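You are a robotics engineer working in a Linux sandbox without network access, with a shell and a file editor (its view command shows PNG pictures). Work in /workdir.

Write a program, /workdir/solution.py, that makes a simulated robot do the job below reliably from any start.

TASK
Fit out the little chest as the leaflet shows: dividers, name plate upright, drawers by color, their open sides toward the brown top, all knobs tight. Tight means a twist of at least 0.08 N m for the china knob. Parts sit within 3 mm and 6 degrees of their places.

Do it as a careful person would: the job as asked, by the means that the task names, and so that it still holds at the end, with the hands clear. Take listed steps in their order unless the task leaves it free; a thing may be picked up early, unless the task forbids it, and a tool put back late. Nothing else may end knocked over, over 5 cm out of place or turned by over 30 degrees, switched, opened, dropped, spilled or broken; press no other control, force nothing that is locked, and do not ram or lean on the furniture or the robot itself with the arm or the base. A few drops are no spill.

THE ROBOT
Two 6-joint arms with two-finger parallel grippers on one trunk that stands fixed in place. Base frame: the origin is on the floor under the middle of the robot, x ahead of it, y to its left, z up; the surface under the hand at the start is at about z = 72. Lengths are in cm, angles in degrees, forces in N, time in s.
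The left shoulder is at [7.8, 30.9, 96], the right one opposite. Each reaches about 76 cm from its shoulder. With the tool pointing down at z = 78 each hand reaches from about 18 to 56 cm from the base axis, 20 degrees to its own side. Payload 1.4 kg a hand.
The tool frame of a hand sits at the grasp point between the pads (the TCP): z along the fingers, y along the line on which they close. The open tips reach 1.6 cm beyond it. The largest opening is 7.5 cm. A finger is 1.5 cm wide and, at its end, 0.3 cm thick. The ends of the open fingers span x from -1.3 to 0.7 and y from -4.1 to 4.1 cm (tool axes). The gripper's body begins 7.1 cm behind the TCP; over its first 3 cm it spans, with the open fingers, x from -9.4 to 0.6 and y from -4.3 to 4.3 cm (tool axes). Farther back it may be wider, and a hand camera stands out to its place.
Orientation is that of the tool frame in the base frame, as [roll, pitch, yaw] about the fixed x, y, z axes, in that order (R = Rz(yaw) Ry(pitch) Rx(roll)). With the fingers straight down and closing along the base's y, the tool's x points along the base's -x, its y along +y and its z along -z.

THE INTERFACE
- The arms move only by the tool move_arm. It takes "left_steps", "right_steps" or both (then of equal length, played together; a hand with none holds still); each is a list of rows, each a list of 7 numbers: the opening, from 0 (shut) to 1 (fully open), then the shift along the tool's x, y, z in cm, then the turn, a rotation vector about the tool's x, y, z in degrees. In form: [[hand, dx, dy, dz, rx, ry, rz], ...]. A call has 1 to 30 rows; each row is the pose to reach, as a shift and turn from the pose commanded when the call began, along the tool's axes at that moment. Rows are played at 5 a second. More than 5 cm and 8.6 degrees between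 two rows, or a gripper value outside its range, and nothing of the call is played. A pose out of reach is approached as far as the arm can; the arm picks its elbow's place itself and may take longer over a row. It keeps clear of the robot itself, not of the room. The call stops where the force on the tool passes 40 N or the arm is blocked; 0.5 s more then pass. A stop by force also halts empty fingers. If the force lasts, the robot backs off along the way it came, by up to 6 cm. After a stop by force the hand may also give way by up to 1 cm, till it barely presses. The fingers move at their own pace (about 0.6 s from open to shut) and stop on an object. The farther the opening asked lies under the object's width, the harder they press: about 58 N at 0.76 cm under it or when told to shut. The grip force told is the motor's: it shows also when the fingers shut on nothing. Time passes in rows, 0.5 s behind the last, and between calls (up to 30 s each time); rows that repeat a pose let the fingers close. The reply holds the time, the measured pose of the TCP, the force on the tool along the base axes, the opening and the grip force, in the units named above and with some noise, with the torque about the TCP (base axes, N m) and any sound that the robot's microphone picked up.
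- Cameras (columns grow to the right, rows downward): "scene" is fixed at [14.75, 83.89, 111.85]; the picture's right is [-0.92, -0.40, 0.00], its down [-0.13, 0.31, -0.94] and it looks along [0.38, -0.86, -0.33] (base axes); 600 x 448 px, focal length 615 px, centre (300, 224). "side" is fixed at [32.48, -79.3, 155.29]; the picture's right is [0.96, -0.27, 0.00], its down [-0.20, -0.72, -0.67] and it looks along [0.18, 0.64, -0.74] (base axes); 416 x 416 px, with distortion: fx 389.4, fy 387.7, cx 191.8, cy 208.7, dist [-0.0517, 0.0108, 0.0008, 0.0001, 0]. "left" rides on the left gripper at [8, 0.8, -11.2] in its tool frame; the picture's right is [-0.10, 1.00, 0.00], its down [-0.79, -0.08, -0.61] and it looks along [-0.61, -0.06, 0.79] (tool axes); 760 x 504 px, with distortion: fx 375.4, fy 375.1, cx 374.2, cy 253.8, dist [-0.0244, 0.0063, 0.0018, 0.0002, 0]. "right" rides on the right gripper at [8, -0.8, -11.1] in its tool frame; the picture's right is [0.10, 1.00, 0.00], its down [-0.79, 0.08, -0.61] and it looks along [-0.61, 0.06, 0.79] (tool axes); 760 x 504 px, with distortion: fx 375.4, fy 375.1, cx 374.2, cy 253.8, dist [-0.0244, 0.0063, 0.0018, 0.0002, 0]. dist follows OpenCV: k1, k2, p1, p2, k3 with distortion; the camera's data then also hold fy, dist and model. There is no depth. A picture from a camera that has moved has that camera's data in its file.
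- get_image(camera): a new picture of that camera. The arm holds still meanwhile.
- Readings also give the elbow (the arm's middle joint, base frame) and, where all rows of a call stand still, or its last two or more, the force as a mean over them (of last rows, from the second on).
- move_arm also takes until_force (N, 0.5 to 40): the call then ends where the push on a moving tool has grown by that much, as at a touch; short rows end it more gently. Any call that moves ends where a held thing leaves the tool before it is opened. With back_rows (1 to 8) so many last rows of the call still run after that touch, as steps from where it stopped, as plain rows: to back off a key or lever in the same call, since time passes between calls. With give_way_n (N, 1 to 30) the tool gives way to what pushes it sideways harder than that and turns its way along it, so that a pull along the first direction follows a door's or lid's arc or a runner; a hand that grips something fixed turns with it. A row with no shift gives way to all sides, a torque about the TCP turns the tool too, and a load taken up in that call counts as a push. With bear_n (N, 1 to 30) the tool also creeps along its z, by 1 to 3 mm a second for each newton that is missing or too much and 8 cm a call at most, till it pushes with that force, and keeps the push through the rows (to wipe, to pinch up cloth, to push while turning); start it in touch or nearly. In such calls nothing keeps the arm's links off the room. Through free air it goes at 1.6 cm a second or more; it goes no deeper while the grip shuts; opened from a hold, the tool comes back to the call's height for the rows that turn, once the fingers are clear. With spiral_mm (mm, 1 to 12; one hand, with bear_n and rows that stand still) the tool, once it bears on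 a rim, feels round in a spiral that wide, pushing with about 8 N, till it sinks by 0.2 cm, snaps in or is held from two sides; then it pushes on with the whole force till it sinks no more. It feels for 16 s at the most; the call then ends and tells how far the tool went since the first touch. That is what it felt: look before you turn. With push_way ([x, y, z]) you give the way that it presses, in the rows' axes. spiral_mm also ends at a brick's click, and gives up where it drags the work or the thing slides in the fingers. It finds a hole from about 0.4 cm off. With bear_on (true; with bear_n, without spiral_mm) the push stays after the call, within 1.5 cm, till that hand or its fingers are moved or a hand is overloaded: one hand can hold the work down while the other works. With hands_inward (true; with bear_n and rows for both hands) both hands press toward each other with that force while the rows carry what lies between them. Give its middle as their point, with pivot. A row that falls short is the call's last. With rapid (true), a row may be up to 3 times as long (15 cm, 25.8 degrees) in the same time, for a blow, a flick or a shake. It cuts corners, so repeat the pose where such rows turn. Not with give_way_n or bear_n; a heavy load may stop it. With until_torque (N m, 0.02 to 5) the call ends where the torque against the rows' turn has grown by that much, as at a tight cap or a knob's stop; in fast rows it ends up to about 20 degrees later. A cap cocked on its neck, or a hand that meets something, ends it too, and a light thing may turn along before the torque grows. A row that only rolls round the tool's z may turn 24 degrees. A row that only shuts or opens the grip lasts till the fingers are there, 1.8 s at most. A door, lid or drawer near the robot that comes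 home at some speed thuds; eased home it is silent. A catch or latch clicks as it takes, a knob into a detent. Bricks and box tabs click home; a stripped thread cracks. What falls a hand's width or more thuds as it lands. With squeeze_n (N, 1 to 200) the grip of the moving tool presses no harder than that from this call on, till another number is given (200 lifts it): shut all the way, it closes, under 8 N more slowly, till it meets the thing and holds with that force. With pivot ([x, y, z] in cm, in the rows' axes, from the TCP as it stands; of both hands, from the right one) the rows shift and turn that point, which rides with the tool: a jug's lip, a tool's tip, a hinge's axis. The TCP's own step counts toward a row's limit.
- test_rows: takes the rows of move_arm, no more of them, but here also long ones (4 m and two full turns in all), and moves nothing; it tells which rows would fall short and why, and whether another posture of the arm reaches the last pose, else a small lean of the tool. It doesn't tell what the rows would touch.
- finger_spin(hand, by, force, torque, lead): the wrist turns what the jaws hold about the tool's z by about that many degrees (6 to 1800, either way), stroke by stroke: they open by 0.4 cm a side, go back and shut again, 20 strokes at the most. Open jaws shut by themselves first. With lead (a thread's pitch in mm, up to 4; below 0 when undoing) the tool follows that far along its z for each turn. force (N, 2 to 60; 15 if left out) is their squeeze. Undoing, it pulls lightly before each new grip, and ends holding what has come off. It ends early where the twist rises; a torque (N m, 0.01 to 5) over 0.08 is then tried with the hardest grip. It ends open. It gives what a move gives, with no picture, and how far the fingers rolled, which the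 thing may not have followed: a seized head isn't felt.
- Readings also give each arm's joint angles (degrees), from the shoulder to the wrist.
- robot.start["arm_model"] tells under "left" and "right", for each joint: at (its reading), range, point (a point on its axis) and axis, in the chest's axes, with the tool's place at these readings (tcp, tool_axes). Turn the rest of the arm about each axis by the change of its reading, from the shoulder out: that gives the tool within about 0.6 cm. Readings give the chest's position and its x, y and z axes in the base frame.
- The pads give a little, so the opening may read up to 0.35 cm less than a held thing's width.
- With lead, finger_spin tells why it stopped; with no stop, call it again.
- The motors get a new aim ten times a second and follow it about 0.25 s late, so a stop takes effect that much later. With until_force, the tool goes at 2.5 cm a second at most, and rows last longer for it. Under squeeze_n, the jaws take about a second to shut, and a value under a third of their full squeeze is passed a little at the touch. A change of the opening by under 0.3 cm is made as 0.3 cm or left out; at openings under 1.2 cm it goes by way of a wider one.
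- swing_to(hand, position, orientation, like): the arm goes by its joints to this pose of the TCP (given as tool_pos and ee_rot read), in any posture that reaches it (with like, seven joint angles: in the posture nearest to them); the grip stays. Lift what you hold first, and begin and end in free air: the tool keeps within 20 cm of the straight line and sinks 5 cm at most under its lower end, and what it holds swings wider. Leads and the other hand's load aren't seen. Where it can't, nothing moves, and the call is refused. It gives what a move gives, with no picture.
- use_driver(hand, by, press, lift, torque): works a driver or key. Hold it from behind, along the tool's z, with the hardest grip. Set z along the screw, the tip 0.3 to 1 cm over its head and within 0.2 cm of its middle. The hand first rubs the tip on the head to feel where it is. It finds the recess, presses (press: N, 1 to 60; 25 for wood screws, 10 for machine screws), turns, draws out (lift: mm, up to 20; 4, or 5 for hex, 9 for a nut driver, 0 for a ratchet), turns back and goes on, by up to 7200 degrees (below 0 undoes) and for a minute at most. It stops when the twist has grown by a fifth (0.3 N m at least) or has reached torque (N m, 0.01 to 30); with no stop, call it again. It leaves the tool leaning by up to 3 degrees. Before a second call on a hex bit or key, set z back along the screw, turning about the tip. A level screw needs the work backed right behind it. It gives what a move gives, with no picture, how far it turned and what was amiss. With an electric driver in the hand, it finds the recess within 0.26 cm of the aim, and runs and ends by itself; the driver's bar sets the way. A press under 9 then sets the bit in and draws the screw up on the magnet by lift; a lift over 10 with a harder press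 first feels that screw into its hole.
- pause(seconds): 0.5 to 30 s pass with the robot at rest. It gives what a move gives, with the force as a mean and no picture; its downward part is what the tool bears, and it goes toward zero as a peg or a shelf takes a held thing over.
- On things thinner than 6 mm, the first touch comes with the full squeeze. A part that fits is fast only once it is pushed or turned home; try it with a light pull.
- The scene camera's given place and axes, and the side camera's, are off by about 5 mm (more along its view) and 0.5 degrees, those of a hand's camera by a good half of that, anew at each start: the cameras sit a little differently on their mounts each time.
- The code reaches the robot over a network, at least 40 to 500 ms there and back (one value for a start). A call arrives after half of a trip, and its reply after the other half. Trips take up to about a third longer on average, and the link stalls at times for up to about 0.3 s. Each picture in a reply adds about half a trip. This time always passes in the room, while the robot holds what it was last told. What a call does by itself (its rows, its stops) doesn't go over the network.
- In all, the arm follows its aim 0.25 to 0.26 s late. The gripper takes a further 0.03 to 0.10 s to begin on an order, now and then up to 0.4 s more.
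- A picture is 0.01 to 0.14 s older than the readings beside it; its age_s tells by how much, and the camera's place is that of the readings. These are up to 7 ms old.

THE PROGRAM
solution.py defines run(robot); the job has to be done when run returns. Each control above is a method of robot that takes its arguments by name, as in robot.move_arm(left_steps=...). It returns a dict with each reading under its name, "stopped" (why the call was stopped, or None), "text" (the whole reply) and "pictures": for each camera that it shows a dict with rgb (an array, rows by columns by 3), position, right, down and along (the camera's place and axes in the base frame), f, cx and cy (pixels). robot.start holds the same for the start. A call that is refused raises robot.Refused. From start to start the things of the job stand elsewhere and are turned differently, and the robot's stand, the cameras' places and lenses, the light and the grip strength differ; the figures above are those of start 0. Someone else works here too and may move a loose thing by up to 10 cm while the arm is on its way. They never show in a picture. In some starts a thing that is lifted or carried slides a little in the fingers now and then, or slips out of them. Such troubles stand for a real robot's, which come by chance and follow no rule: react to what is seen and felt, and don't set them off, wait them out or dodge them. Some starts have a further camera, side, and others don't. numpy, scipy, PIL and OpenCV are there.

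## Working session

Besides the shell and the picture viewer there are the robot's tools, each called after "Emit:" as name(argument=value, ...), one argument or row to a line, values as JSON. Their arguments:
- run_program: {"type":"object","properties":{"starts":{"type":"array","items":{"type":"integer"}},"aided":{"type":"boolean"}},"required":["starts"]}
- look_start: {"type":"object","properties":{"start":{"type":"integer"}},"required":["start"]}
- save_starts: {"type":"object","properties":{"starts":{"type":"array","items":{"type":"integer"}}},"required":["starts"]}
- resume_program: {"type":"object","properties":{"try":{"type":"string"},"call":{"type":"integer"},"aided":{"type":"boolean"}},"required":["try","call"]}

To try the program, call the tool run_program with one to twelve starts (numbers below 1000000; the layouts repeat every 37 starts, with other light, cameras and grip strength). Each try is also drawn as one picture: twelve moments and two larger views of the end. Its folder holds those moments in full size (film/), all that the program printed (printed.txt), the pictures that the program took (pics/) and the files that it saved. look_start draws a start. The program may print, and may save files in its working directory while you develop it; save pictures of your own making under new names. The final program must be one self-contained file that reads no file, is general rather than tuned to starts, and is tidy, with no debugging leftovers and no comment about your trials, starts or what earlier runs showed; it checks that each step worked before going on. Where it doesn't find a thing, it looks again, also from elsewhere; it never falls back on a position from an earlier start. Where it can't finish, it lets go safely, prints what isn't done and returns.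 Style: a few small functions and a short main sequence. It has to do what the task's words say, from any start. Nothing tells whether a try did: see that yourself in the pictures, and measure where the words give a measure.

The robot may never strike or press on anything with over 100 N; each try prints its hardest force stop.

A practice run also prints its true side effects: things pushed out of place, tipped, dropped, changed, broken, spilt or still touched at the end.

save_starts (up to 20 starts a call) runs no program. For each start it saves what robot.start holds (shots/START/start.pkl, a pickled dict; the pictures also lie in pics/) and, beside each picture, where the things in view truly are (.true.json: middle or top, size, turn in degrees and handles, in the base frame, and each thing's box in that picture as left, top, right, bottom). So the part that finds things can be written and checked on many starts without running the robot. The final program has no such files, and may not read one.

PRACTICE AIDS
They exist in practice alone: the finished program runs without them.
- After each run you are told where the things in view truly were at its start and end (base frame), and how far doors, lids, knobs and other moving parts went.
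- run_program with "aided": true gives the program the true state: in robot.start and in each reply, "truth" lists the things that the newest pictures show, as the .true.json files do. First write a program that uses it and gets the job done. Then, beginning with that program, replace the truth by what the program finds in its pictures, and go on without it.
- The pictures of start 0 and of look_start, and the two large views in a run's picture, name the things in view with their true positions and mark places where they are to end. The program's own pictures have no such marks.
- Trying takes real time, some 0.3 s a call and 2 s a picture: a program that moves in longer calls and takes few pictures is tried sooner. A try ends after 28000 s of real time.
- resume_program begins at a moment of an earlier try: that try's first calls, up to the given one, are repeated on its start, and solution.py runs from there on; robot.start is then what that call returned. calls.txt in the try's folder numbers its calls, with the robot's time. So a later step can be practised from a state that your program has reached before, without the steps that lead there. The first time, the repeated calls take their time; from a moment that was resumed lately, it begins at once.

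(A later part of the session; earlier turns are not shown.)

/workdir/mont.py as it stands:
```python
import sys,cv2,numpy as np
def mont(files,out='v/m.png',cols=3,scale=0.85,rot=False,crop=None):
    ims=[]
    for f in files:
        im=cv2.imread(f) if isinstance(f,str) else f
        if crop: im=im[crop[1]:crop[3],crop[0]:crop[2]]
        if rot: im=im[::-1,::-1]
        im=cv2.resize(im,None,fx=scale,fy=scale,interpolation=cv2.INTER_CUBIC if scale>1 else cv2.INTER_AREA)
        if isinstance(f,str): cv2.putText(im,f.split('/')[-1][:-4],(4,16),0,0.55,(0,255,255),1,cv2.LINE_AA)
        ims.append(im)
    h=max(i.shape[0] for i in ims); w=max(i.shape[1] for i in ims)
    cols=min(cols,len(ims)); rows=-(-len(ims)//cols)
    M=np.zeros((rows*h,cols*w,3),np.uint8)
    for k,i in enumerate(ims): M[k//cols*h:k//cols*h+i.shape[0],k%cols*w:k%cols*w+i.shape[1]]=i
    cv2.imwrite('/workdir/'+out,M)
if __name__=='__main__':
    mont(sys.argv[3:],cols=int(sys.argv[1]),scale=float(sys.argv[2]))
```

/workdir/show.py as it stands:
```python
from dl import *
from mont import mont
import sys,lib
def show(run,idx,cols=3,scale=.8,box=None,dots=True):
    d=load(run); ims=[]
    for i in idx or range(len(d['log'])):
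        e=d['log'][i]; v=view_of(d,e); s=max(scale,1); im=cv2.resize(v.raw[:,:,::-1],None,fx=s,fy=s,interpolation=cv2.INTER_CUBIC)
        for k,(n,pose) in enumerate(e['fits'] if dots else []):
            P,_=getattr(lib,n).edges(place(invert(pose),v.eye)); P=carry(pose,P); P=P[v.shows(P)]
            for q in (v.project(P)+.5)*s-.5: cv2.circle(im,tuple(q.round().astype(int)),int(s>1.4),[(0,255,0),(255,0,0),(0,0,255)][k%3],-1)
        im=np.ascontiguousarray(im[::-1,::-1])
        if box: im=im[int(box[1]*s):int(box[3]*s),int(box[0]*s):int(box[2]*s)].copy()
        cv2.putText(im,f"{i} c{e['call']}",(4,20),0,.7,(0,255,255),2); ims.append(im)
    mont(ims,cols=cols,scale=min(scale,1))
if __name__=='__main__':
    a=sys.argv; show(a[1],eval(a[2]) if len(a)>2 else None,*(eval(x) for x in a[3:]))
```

```bash
cd /workdir && awk '/CP .* knob/{f=1} f' runs/031_start5/printed.txt | cut -c1-170 | head -120
```

```text
685/1250s CP 14 knob
692/1257s  close q0.60 vote inf pics [215, 216]
700/1272s  close q0.70 vote inf pics [217, 218]
700/1272s LOCATE knob [41.9 -8.1 73.4] l0 y0 T[41.8, -7.9, 73.2] y157 t0
700/1272s  plan left w2.3 slant11 lean0 roll30 room10 -> SEAT [32.5  4.1] l0
704/1277s   sight #219 [0.01 0.12 0.1 ] paint 0.97
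knob: it isn't where it was
711/1285s CP 15 knob
718/1293s  close q0.54 vote inf pics [221, 222]
726/1306s  close q0.26 vote inf pics [223, 224]
735/1326s  close q0.67 vote inf pics [225, 226]
735/1326s LOCATE knob [ 41.6 -15.5  74.3] l0 y0 T[41.4, -15.4, 74.1] y50 t0
735/1326s  plan right w2.3 slant11 lean0 roll17 room40 -> SEAT [38.3  4.8] l0
740/1334s   sight #227 [ 0.05 -0.03  0.02] paint 1.00
742/1335s   sight #228 [ 0.08 -0.11  0.08] paint 0.99
744/1341s   grasped [-0.06  0.05  0.02 -0.05 -0.14 -0.07] gap 2.16
747/1344s   held #229 q[0.57 0.69] [ 0.1  0.  -0.   0.   0.1  0. ] gap 2.16
751/1349s     front q0.05 lift 0.0
751/1349s    #230 off [-1.17 -0.86  3.36  5.45 -0.2  -0.23] cq0.74 [1.3 0.1 0.4] q[0.7 0.7] [ 0.1  0.   0.   0.1  0.3 -0. ] T[38.5, 4.7, 82.6] y56 t1
753/1355s     front q0.08 lift 0.0
753/1355s    #231 off [-0.2  -0.02  2.75  1.04 -1.55 -1.24] cq0.54 [ 0.  -0.1  1.2] q[0.67 0.69] [ 0.1  0.   0.   0.2  0.5 -0. ] T[40.4, 6.1, 81.5] y56 t4
756/1367s    #232 off [0.25 0.18 0.49 1.3  1.06 0.86] cq0.76 [ 0.3 -0.1 -1. ]  T[41.0, 6.1, 79.4] y57 t4
758/1370s    #233 off [-0.55 -0.15  1.43 -0.04  0.63 -0.05] cq0.78 [ 0.4  0.  -0. ]  T[40.6, 5.9, 80.4] y56 t6
758/1370s     front q0.14 lift 0.9
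758/1370s     front q0.05 lift 0.0
761/1372s     front q0.12 lift 0.0
761/1372s    #234 off [-1.18  0.71  3.55 -0.44 -0.35 -0.13] cq0.71 [ 1.4 -0.1 -0.1] q[0.63 0.65] [ 0.   0.   0.2  0.2  0.6 -0. ] T[41.5, 6.7, 82.1] y56 t5
763/1378s     front q0.24 lift 0.0
763/1378s    #235 off [-1.17 -0.57  1.84  1.57  0.37 -0.11] cq0.79 [ 0.9 -0.1  0.2] q[0.61 0.66] [ 0.1  0.   0.1  0.   0.5 -0. ] T[42.8, 5.8, 81.0] y56 t5
766/1390s    #236 off [-0.72 -0.29  1.15  0.44 -1.14  0.15] cq0.73 [ 0.2 -0.   0. ]  T[43.5, 6.0, 80.3] y57 t5
768/1393s    #237 off [-1.72 -0.98  1.23 -0.08  0.67  0.24] cq0.74 [ 0.2  0.  -0.2]  T[42.6, 5.3, 80.5] y57 t5
768/1393s     front q0.44 lift 0.1
768/1393s     front q0.44 lift 0.0
771/1395s     front q0.07 lift 0.0
771/1395s    #238 off [-1.33 -1.2   1.33  0.22  0.72  0.16] cq0.77 [-0.5  0.1  0. ] q[0.61 0.63] [ 0.1  0.   0.1 -0.1  0.1  0. ] T[42.3, 5.0, 80.5] y57 t6
773/1401s     front q0.45 lift 0.0
773/1401s    #239 off [-1.58 -1.02  2.23 -0.27  0.01 -0.22] cq0.81 [ 0.3 -0.   0.1] q[0.65 0.71] [ 0.   0.   0.1  0.2  0.3 -0. ] T[42.5, 5.3, 81.4] y56 t6
776/1413s    #240 off [-0.13 -0.73  0.25  0.38 -0.25  0.18] cq0.74 [-0.8  0.1 -0. ]  T[43.1, 5.5, 79.5] y57 t5
778/1416s    #241 off [-1.39 -0.58  1.59 -0.37 -0.11 -0.21] cq0.78 [0.7 0.1 0.1]  T[42.6, 5.6, 80.8] y57 t5
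778/1416s     front q0.31 lift 1.3
778/1416s     front q0.46 lift 0.0
781/1419s     front q0.06 lift 0.0
781/1419s    #242 off [-1.37 -0.92  1.49  0.2   0.43 -0.11] cq0.79 [-0.1 -0.2 -0.2] q[0.63 0.68] [ 0.   0.   0.1  0.1  0.3 -0. ] T[42.4, 5.4, 80.7] y57 t5
783/1425s     front q0.40 lift 0.0
783/1425s    #243 off [-2.29 -1.18  1.63 -0.93  0.06 -0.04] cq0.77 [0.8 0.2 0.1] q[0.64 0.63] [ 0.1  0.   0.  -0.1  0.   0. ] T[42.1, 4.9, 80.8] y57 t6
786/1436s    #244 off [-0.31 -0.81  0.28  0.82 -0.61  0.1 ] cq0.84 [-0.7 -0.1 -0. ]  T[43.4, 5.3, 79.4] y57 t4
788/1439s    #245 off [-1.12 -1.04  1.04  0.61  0.31 -0.12] cq0.79 [-0.   0.1  0.1]  T[42.6, 5.0, 80.2] y57 t5
788/1439s     front q0.31 lift 0.8
788/1439s     front q0.19 lift 0.0
790/1445s     stroke to 105 tz 0.05 F [4.9, 5.5, 4.4]
knob: the chest isn't where it was
798/1460s CP 16 knob
804/1468s  close q0.00 vote inf pics [247, 248]
811/1481s  close q0.09 vote inf pics [249, 250]
818/1492s  close q0.77 vote inf pics [251, 252]
818/1492s LOCATE knob [42.  -7.8 73.4] l0 y0 T[41.8, -7.9, 73.2] y157 t0
818/1492s  plan left w2.3 slant11 lean0 roll30 room10 -> SEAT [48.4  6.8] l5
823/1503s   sight #253 [-0.17 -0.22  0.1 ] paint 0.97
825/1505s   sight #254 [-0.15 -0.09  0.08] paint 0.95
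827/1511s   grasped [ 0.16  0.02 -0.07  0.15  0.14 -0.19] gap 2.19
830/1514s   held #255 q[0.62 0.64] [-0.2 -0.   0.2  0.1  0.2 -0. ] gap 2.19
834/1520s     front q0.90 lift 0.0
834/1520s    #256 off [ 4.14  0.43  3.99 -6.3  -1.44 -0.38] cq0.82 [-4.2  0.4 -0.4] q[0.47 0.48] [-0.2 -0.   0.2  0.1  0.2 -0. ] T[48.2, 6.8, 83.3] y-116 t7
836/1527s     front q0.75 lift 0.0
836/1527s    #257 off [ 0.29  0.13  2.24 -0.48  0.56  0.18] cq0.79 [-0.1 -0.  -0.1] q[0.62 0.64] [-0.2 -0.   0.3  0.1  0.2 -0. ] T[44.1, 5.8, 81.6] y-115 t0
839/1539s    #258 off [ 0.08 -0.08  0.92  0.15 -0.35 -0.08] cq0.77 [ 0.  -0.1 -0.1]  T[44.0, 5.7, 80.3] y-115 t1
841/1541s    #259 off [-0.35  0.21  1.19  0.62  0.59 -0.2 ] cq0.79 [0.  0.  0.1]  T[43.6, 5.9, 80.6] y-115 t1
841/1541s     front q1.00 lift 0.3
841/1541s     front q0.75 lift 0.0
843/1550s     stroke to 105 tz 0.10 F [-8.9, 4.5, 2.5]
846/1559s    #260 off [ 0.24  0.07  0.47  0.6  -0.11 63.92] cq0.87 [-0.3 -0.2 -0.4]  T[44.2, 5.7, 80.0] y97 t0
849/1572s     stroke to 105 tz 0.08 F [-4.0, 2.6, -0.3]
854/1593s     stroke to 105 tz 0.09 F [-3.1, 2.9, 2.9]
859/1615s     stroke to 105 tz 0.06 F [-3.8, 4.6, 2.9]
862/1624s    #261 off [-0.28 -0.61  1.21 -0.28 -0.07 63.8 ] cq0.90 [ 0.2  0.4 -0.2]  T[44.1, 5.5, 79.8] y-175 t1
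865/1637s     stroke to 105 tz 0.06 F [-7.0, 2.9, 2.8]
870/1657s     stroke to 105 tz 0.04 F [-5.1, 3.2, 3.4]
875/1678s     stroke to 104 tz 0.01 F [0.7, -1.0, 3.0]
878/1686s    #262 off [ 0.16  0.19  0.46 -0.5   0.12 64.95] cq0.88 [-0.3 -0.4 -0.3]  T[44.1, 5.6, 79.6] y-88 t1
881/1699s     stroke to 105 tz 0.11 F [-5.4, 3.3, 1.8]
knob: the knob isn't on its stud
890/1720s CP 17 knob
894/1726s  close q0.00 vote inf pics [263, 264]
902/1745s  close q0.75 vote inf pics [265, 266]
902/1745s LOCATE knob [ 47.  -21.7  74.3] l0 y0 T[46.8, -21.5, 74.1] y28 t0
902/1745s  plan right w2.3 slant11 lean0 roll-50 room34 -> SEAT [32.8 -0.8] l1
907/1754s   sight #267 [-0.    0.14  0.06] paint 0.99
909/1756s   sight #268 [-0.04  0.04  0.07] paint 0.92
911/1762s   grasped [ 0.11 -0.04 -0.03 -0.02 -0.    0.08] gap 2.18
914/1765s   held #269 q[0.66 0.7 ] [-0.1  0.   0.2 -0.2 -1.   0. ] gap 2.18
918/1771s     front q0.82 lift 0.0
918/1771s    #270 off [-0.02  0.37  3.63 -0.02  0.52 -0.31] cq0.87 [0.3 0.3 0.6] q[0.68 0.67] [-0.1  0.   0.1  0.3 -0.  -0. ] T[32.8, -0.4, 83.0] y-24 t1
920/1777s     front q0.77 lift 0.0
920/1777s    #271 off [-0.23 -0.06  2.44 -0.04  0.41  0.23] cq0.86 [ 0.1 -0.  -0.2] q[0.65 0.65] [-0.1  0.   0.1 -0.   0.   0. ] T[32.7, -0.9, 81.8] y-24 t1
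923/1789s    #272 off [ 0.08 -0.01  0.74  0.54 -0.41 -0.01] cq0.80 [-0.1  0.1  0.1]  T[33.0, -0.8, 80.1] y-24 t1
925/1791s    #273 off [ 0.08 -0.    1.43 -0.16  0.17 -0.14] cq0.83 [ 0. -0.  0.]  T[33.0, -0.8, 80.8] y-24 t1
925/1791s     front q0.81 lift 0.7
925/1791s     front q0.45 lift 0.0
927/1798s     stroke to 105 tz 0.04 F [-2.2, -2.2, 2.4]
930/1805s    #274 off [ -0.28  -0.05   0.64  -1.5   -1.77 142.03] cq0.92 [ 0.3 -0.   0.7]  T[33.1, -0.9, 80.0] y-92 t0
933/1818s     stroke to 104 tz 0.07 F [-3.3, -3.6, 4.0]
938/1839s     stroke to 104 tz 0.08 F [-1.7, -1.4, 2.6]
943/1860s     stroke to 105 tz 0.08 F [-7.3, -6.0, 2.7]
946/1868s    #275 off [  0.4   -0.09   1.02  -1.2    0.28 141.43] cq0.92 [-0.1  0.1 -0.1]  T[33.2, -0.8, 79.8] y-7 t0
949/1881s     stroke to 105 tz 0.09 F [-2.7, -2.2, 2.7]
954/1902s     stroke to 105 tz 0.00 F [-3.5, -3.4, 4.3]
959/1922s     stroke to 105 tz 0.10 F [-5.6, -5.8, 3.6]
962/1930s    #276 off [  0.17  -0.16   0.86  -0.71  -0.12 141.65] cq0.92 [ 0.  0. -0.]  T[33.2, -0.8, 79.6] y81 t0
965/1943s     stroke to 104 tz 0.10 F [-1.3, -1.5, 2.0]
970/1964s     stroke to 105 tz 0.09 F [-1.3, 0.7, 4.2]
975/1984s     stroke to 105 tz 0.07 F [-0.1, 0.0, 3.2]
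978/1992s    #277 off [  0.25  -0.16   0.78  -0.78  -0.12 141.47] cq0.91 [-0.1  0.   0. ]  T[33.3, -0.8, 79.5] y167 t0
981/2006s   stop: stopped in row 29 (right hand): the torque grew by the amount asked; the commanded pose is now the measured on
981/2006s     stroke to 94 tz -0.01 F [-2.1, -2.6, 2.2]
984/2009s    #278 off [  0.34   0.17   0.62  -1.02  -0.1  -25.74] cq0.68 [-0.1 -0.1 -0.3]  T[33.2, -0.8, 79.4] y-23 t0
987/2016s   let go tz 0.22 [-0.9, 0.6, 0.6]
990/2019s   HEIGHT #279 knob 0.25 T[33.2, -0.8, 79.4] y-25 t0
990/2019s CP 18 knob
998/2031s  close q0.80 vote inf pics [280, 281]
998/2031s LOCATE knob [ 39.3 -22.1  74.3] l0 y1 T[39.1, -22.1, 74.1] y94 t0
```

```bash
cd /workdir && grep -l finger_spin runs/*/calls.txt; grep -h -A1 finger_spin runs/*/calls.txt | cut -c1-260 | head -20; grep -h -i "spin" runs/*/printed.txt | cut -c1-400 | head; sed -n '925,945p' runs/031_start5/calls.txt | cut -c1-220
```

```text
runs/023_start26/calls.txt
294 571.7 s finger_spin
295 572.0 s get_image
296 595.0 s finger_spin
297 595.3 s get_image
298 620.3 s finger_spin
299 620.6 s get_image
 spin  q 0.00 0.92 [   0.04   -0.23   -0.68    1.68    1.64 -134.2 ] slip [0. 0. 0.] mv [ 0.2 -0.1 -0.3] [([33.7, 4.0, 80.0], -78.0, 1)] 26
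 spin  q 0.00 0.92 [   0.09   -0.19   -0.65    2.17    3.21 -134.78] slip [0. 0. 0.] mv [ 0. -0. -0.] [([33.8, 4.0, 80.0], -78.0, 1)] 28
 spin  q 0.00 0.91 [   0.11   -0.09   -0.64    2.39    3.76 -135.53] slip [0. 0. 0.] mv [0.2 0.1 0.5] [([33.9, 4.1, 80.0], -78.0, 1)] 30
925 1792.1 s get_image
926 1794.9 s move_arm
927 1798.0 s move_arm
928 1799.3 s move_arm
929 1805.8 s move_arm
930 1806.0 s get_image
931 1807.2 s move_arm
932 1811.1 s move_arm
933 1818.4 s move_arm
934 1819.7 s move_arm
935 1826.5 s move_arm
936 1827.4 s move_arm
937 1831.1 s move_arm
938 1839.6 s move_arm
939 1840.9 s move_arm
940 1847.4 s move_arm
941 1848.3 s move_arm
942 1852.4 s move_arm
943 1860.5 s move_arm
944 1861.8 s move_arm
945 1868.4 s move_arm
```

```bash
cd /workdir && python show.py 031_start5 "[219,220,229,230,256,261,273,274,278]" 3 1.0 "(130,60,630,500)"
```

```text
(no output)
```

View /workdir/v/m.png

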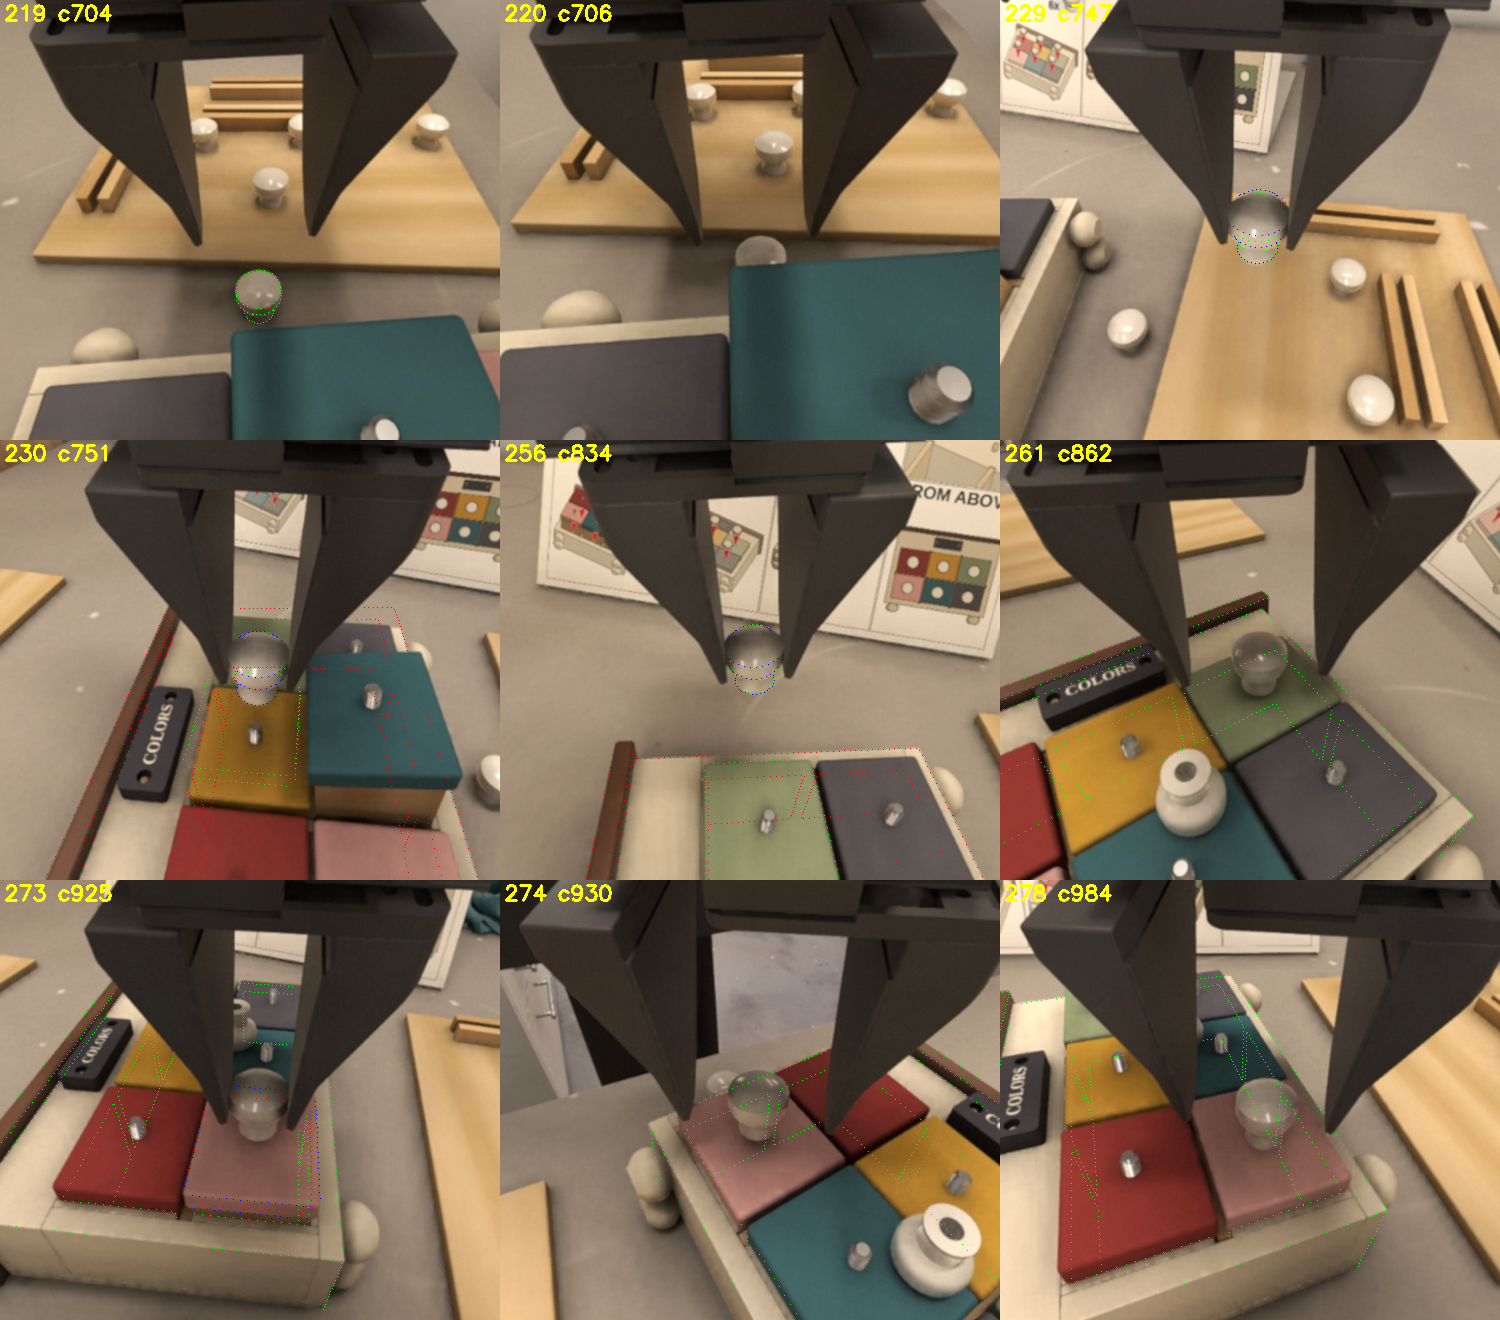

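```bash
cd /workdir && awk '/CP .* teal/{f=1} /CP .* knob/{f=0} f' runs/031_start5/printed.txt | cut -c1-165 | awk 'NR<=24 || NR>75'; echo; awk '/CP .* teal/{f=1} /CP .* grey/{f=0} f' runs/031_start33/printed.txt | cut -c1-165;  awk '/CP .* pink/{f=1} /CP .* teal/{f=0} f' runs/031_start10/printed.txt | cut -c1-165
```

```text
439/815s CP 10 teal drawer
447/826s  close q0.72 vote 2.0 pics [136, 137]
447/826s LOCATE teal drawer [41.4 44.  75.5] l0 y89 T[41.5, 43.5, 76.0] y90 t0
447/826s  plan left w4.9 slant0 lean0 roll-63 room36 -> SEAT [38.9 -0.4] l0
452/833s   sight #138 [-0.02  0.14  0.24] paint 1.00
454/834s   sight #139 [-0.02 -0.02  0.02] paint 1.00
456/840s   grasped [-0.    0.13 -0.02 -0.04  0.12 -0.18] gap 4.79
459/843s   held #140 q[0.87] [-0.  -0.  -0.   0.1 -0.4  0.1] gap 4.79
463/848s    #141 off [ 0.17 -0.4   6.31  2.76 -0.03  0.82] cq0.94 [ 0.1 -0.2 -0.2] q[0.93] [-0.   0.  -0.  -0.1 -0.4 -0.1] T[39.2, -0.5, 82.6] y7 t1
465/854s    #142 off [ 1.   -0.07  5.5   2.52  0.21 -0.3 ] cq0.93 [-1.2  0.   0.3] q[0.95] [-0.   0.  -0.   0.  -0.4  0. ] T[38.8, 0.1, 82.0] y6 t3
467/859s    #143 off [-0.03 -0.17  3.97 -0.13 -1.28 -0.09] cq0.83 [ 0.5 -0.1 -0.1]  T[38.4, 0.0, 80.4] y6 t6
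470/862s    #144 off [ 0.81 -0.24  5.57  0.3  -0.07 -0.08] cq0.93 [-0.7  0.1  0.1] q[0.94] [-0.   0.  -0.   0.  -0.4 -0. ] T[38.3, 0.0, 82.0] y6 t6
472/867s    #145 off [ 0.54 -0.03  5.86 -0.24 -0.14 -0.09] cq0.93 [-0.4  0.   0. ] q[0.91] [-0.   0.  -0.  -0.  -0.6 -0. ] T[37.6, 0.1, 82.2] y6 t6
474/872s    #146 off [ 0.16  0.03  5.    0.48 -0.27  0.21] cq0.90 [-0.1 -0.2 -0.2]  T[37.3, 0.2, 81.5] y6 t6
477/875s    #147 off [0.06 0.24 5.17 0.47 0.14 0.02] cq0.89 [-0.   0.1  0.2] q[0.9] [-0.   0.  -0.  -0.1 -0.6 -0.1] T[37.1, 0.3, 81.6] y6 t6
479/880s    #148 off [-0.3  -0.    5.88  0.72  0.18  0.05] cq0.91 [ 0.2 -0.   0.1] q[0.94] [-0.   0.  -0.  -0.  -0.5 -0.1] T[37.0, 0.2, 82.3] y6 t6
481/886s    #149 off [ 0.18 -0.26  5.02 -0.91  0.05 -0.  ] cq0.90 [-0.2 -0.  -0.2]  T[37.4, 0.0, 81.5] y6 t8
484/889s    #150 off [ 0.21  0.25  5.13  0.29  0.84 -0.03] cq0.88 [-0.4  0.   0.1] q[0.9] [-0.   0.  -0.  -0.1 -0.6 -0.1] T[36.9, 0.4, 81.5] y6 t7
486/894s    #151 off [-0.5   0.2   5.77 -0.24  0.3  -0.24] cq0.90 [ 0.4 -0.   0. ] q[0.94] [-0.   0.  -0.  -0.1 -0.5 -0.1] T[36.6, 0.4, 82.1] y6 t7
488/900s    #152 off [ 0.24 -0.02  4.97  0.27  0.3   0.25] cq0.90 [-0.4 -0.1 -0.1]  T[37.0, 0.2, 81.5] y6 t7
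491/902s    #153 off [-0.23  0.16  5.52 -0.05  0.4   0.2 ] cq0.91 [ 0.3  0.  -0. ] q[0.94] [-0.   0.  -0.  -0.1 -0.6 -0.1] T[36.8, 0.3, 81.9] y6 t7
493/908s    #154 off [-0.68 -0.24  5.89  0.55 -0.06 -0.23] cq0.87 [0.8 0.  0.1] q[0.92] [-0.   0.  -0.  -0.  -0.5 -0.1] T[37.1, 0.1, 82.4] y6 t7
495/913s    #155 off [-0.58 -0.04  5.09 -1.35  0.11  0.04] cq0.87 [ 0.5  0.  -0.1]  T[37.7, 0.3, 81.5] y6 t8
498/916s    #156 off [ 0.11 -0.43  6.27 -0.52 -0.2   0.16] cq0.93 [0.  0.1 0.1] q[0.95] [-0.   0.  -0.   0.  -0.3 -0.1] T[38.3, 0.1, 82.8] y6 t8
636/1162s CP 13 teal drawer
643/1171s  close q0.77 vote 2.0 pics [199, 200]
643/1171s LOCATE teal drawer [29.9 16.6 74.6] l0 y0 T[29.8, 16.6, 75.1] y0 t0
643/1171s  plan left w4.9 slant0 lean0 roll-27 room48 -> SEAT [39.5 -0.3] l6
648/1180s   sight #201 [-0.03  0.18  0.22] paint 1.00
650/1181s   sight #202 [-0.03  0.04 -0.01] paint 1.00
652/1187s   grasped [ 0.13 -0.08  0.04 -0.02  0.26  0.01] gap 4.79
655/1190s   held #203 q[0.83] [-0.1  0.  -0.   0.  -0.   0. ] gap 4.79
659/1194s    #204 off [ 0.66  0.23  6.48 -0.6  -0.52 -0.41] cq0.92 [-0.1 -0.   0. ] q[0.96] [-0.1  0.  -0.  -0.   0.   0. ] T[40.0, 1.1, 82.8] y7 t7
661/1199s    #205 off [-0.64  0.78  6.62 -3.44  0.04  0.04] cq0.63 [0.4 0.1 0.1] q[0.86] [-0.1  0.  -0.1 -0.1 -0.4 -0. ] T[39.1, 0.8, 81.6] y7 t5
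663/1205s    #206 off [-0.01  0.37  6.37 -1.9  -0.42  0.04] cq0.00 [-0.   0.1  0. ]  T[39.9, 0.2, 81.2] y7 t2
666/1209s    #207 off [ 0.22 -0.21  6.15  1.11 -0.25  0.13] cq0.49 [ 0.   0.1 -0.2] q[0.92] [-0.1  0.  -0.  -0.2 -0.5 -0. ] T[40.2, -0.3, 81.3] y7 t1
668/1215s    #208 off [ 0.12 -0.18  6.22 -0.63 -0.32 -0.21] cq0.49 [0.2 0.  0.2] q[0.92] [-0.1  0.  -0.  -0.3 -0.5 -0. ] T[40.1, -0.2, 81.3] y7 t2
670/1221s    #209 off [ 0.09 -0.23  6.13 -0.68 -0.91  0.04] cq0.97 [-0. -0. -0.]  T[40.1, -0.2, 81.3] y7 t3
673/1224s    #210 off [ 3.54 -0.02  3.11  9.03  0.91  1.05] cq0.70 [-3.4 -0.7 -1. ] q[0.95] [-0.1  0.  -0.  -0.2 -0.6 -0. ] T[39.9, -0.1, 81.3] y7 t2
675/1230s    #211 off [-2.67 -0.01  7.35 -4.17 -2.61 -1.9 ] cq0.80 [2.  1.  1.9] q[0.91] [-0.1  0.  -0.  -0.2 -0.7 -0.1] T[35.9, 0.7, 83.7] y6 t11
678/1237s    #212 off [ 0.51 -0.34  3.25 -1.05  1.22  0.73] cq0.89 [-0.1  0.1 -0.9]  T[39.0, 0.2, 79.8] y8 t8
679/1240s   let go tz -0.02 [-1.2, 1.8, 3.5]
682/1244s   HEIGHT #213 teal drawer None T[38.9, 0.1, 79.2] y7 t7
685/1250s   HEIGHT #214 teal drawer -0.02 T[38.9, 0.1, 79.2] y7 t7

467/821s CP 9 teal drawer
475/830s  close q0.74 vote 2.0 pics [144, 145]
475/830s LOCATE teal drawer [44.3 35.9 75.5] l0 y-162 T[44.2, 35.4, 76.0] y-163 t0
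475/830s  plan left w4.9 slant0 lean0 roll-8 room31 -> SEAT [37.7  7.4] l0
480/838s   sight #146 [-0.06 -0.16  0.23] paint 1.00
482/839s   sight #147 [ 0.02 -0.02  0.02] paint 1.00
484/845s   grasped [ 0.09 -0.01 -0.02  0.18  0.04 -0.09] gap 4.81
487/847s   held #148 q[0.88] [-0.1 -0.   0.  -0.4 -0.3  0.1] gap 4.81
491/851s    #149 off [-1.   -0.05  5.48  5.33  0.09  0.59] cq0.91 [ 0.8 -0.2 -0.7] q[0.89] [-0.1 -0.  -0.  -0.5  0.  -0.1] T[37.8, 7.0, 82.2] y159 t1
493/856s    #150 off [ 0.12  0.17  5.99 -1.4  -0.33 -0.43] cq0.83 [-0.1  0.1  0.3] q[0.83] [-0.1 -0.   0.  -0.6 -0.2 -0.1] T[36.7, 6.9, 82.4] y158 t6
495/862s    #151 off [ 0.68  0.16  4.35 -3.15 -0.01  0.22] cq0.75 [-0.6  0.2 -0. ]  T[36.8, 7.3, 80.3] y159 t4
498/864s    #152 off [ 0.11 -0.34  4.34  4.38  0.24  0.91] cq0.72 [ 0.5 -0.2 -1. ] q[0.85] [-0.1 -0.  -0.  -0.3 -0.3  0. ] T[37.3, 7.5, 81.2] y159 t1
500/869s    #153 off [-0.43 -0.14  6.2  -1.2  -0.65 -0.18] cq0.84 [0.6 0.1 0.4] q[0.89] [-0.1  0.  -0.  -0.8 -0.  -0.1] T[37.0, 7.0, 82.6] y158 t6
502/875s    #154 off [-0.55  0.23  2.97  4.75 -0.91 -0.83] cq0.74 [ 0.5 -0.4  0.9]  T[36.5, 7.3, 80.3] y158 t4
503/878s   let go tz 0.00 [-0.7, -0.5, 8.5]
506/881s   HEIGHT #155 teal drawer 1.65 T[36.4, 7.5, 80.1] y159 t0
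teal drawer: the chest isn't where it was
374/651s CP 9 pink drawer
380/658s  close q0.85 vote 2.0 pics [113, 114]
380/658s LOCATE pink drawer [59.2 24.7 75.5] l0 y161 T[59.4, 24.5, 76.0] y161 t0
380/658s  plan left w4.9 slant22 lean0 roll13 room20 -> stand [43.5 17. ] l0
385/667s   sight #115 [-0.02  0.01  0.19] paint 1.00
387/668s   sight #116 [-0.1  -0.05  0.05] paint 1.00
389/674s   grasped [-0.17  0.13 -0.34 -0.11 -0.26 -0.05] gap 4.79
392/677s   held #117 q[0.67 0.67] [0.2 0.  0.3 0.1 0.8 0.1] gap 4.79
396/687s   let go tz 0.08 [-2.0, 1.3, 0.9]
405/700s  close q0.93 vote 0.5 pics [119, 120]
413/709s  close q0.91 vote 0.1 pics [121, 122]
420/718s  close q0.91 vote -0.2 pics [123, 124]
426/727s  close q0.85 vote -1.2 pics [125, 126]
426/727s LOCATE pink drawer [43.5 16.9 74.6] l0 y-90 T[43.5, 16.8, 75.1] y89 t0
426/727s  plan left w4.9 slant0 lean0 roll65 room34 -> SEAT [38.3  7. ] l0
431/734s   sight #127 [-0.03  0.01  0.2 ] paint 0.97
433/735s   sight #128 [-0.01  0.04  0.  ] paint 0.97
435/741s   grasped [ 0.06 -0.   -0.11  0.02 -0.02 -0.05] gap 4.79
438/744s   held #129 q[0.81] [ 0.  -0.   0.1 -0.2  0.2 -0. ] gap 4.79
442/747s    #130 off [ 0.16  0.32  6.57 -0.05 -0.15  0.09] cq0.92 [-0.1  0.  -0.2] q[0.86] [ 0.   0.   0.1 -0.   0.4  0. ] T[38.7, 6.7, 82.4] y85 t0
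444/752s    #131 off [ 0.09 -0.22  5.66 -0.28  0.03 -0.16] cq0.92 [-0.1  0.   0.1] q[0.88] [0.  0.  0.1 0.  0.5 0. ] T[38.2, 6.9, 81.5] y85 t0
446/758s    #132 off [-0.03  0.05  3.36  0.4   0.21  0.28] cq0.92 [ 0.1  0.  -0.1]  T[38.4, 6.9, 79.2] y85 t1
447/761s   let go tz 0.00 [0.2, -0.9, 0.7]
450/764s   HEIGHT #133 pink drawer 0.16 T[38.4, 7.0, 76.0] y84 t1
```

```bash
cd /workdir && python show.py 031_start5 "[141,142,143,146]" 4 0.5 && cp v/m.png v/a.png && python show.py 031_start33 "[149,150,151,154]" 4 0.5 && cp v/m.png v/b.png && python show.py 031_start10 "[119,120,125,126]" 4 0.5 && python mont.py 1 1.0 v/a.png v/b.png v/m.png
```

```text
(no output)
```

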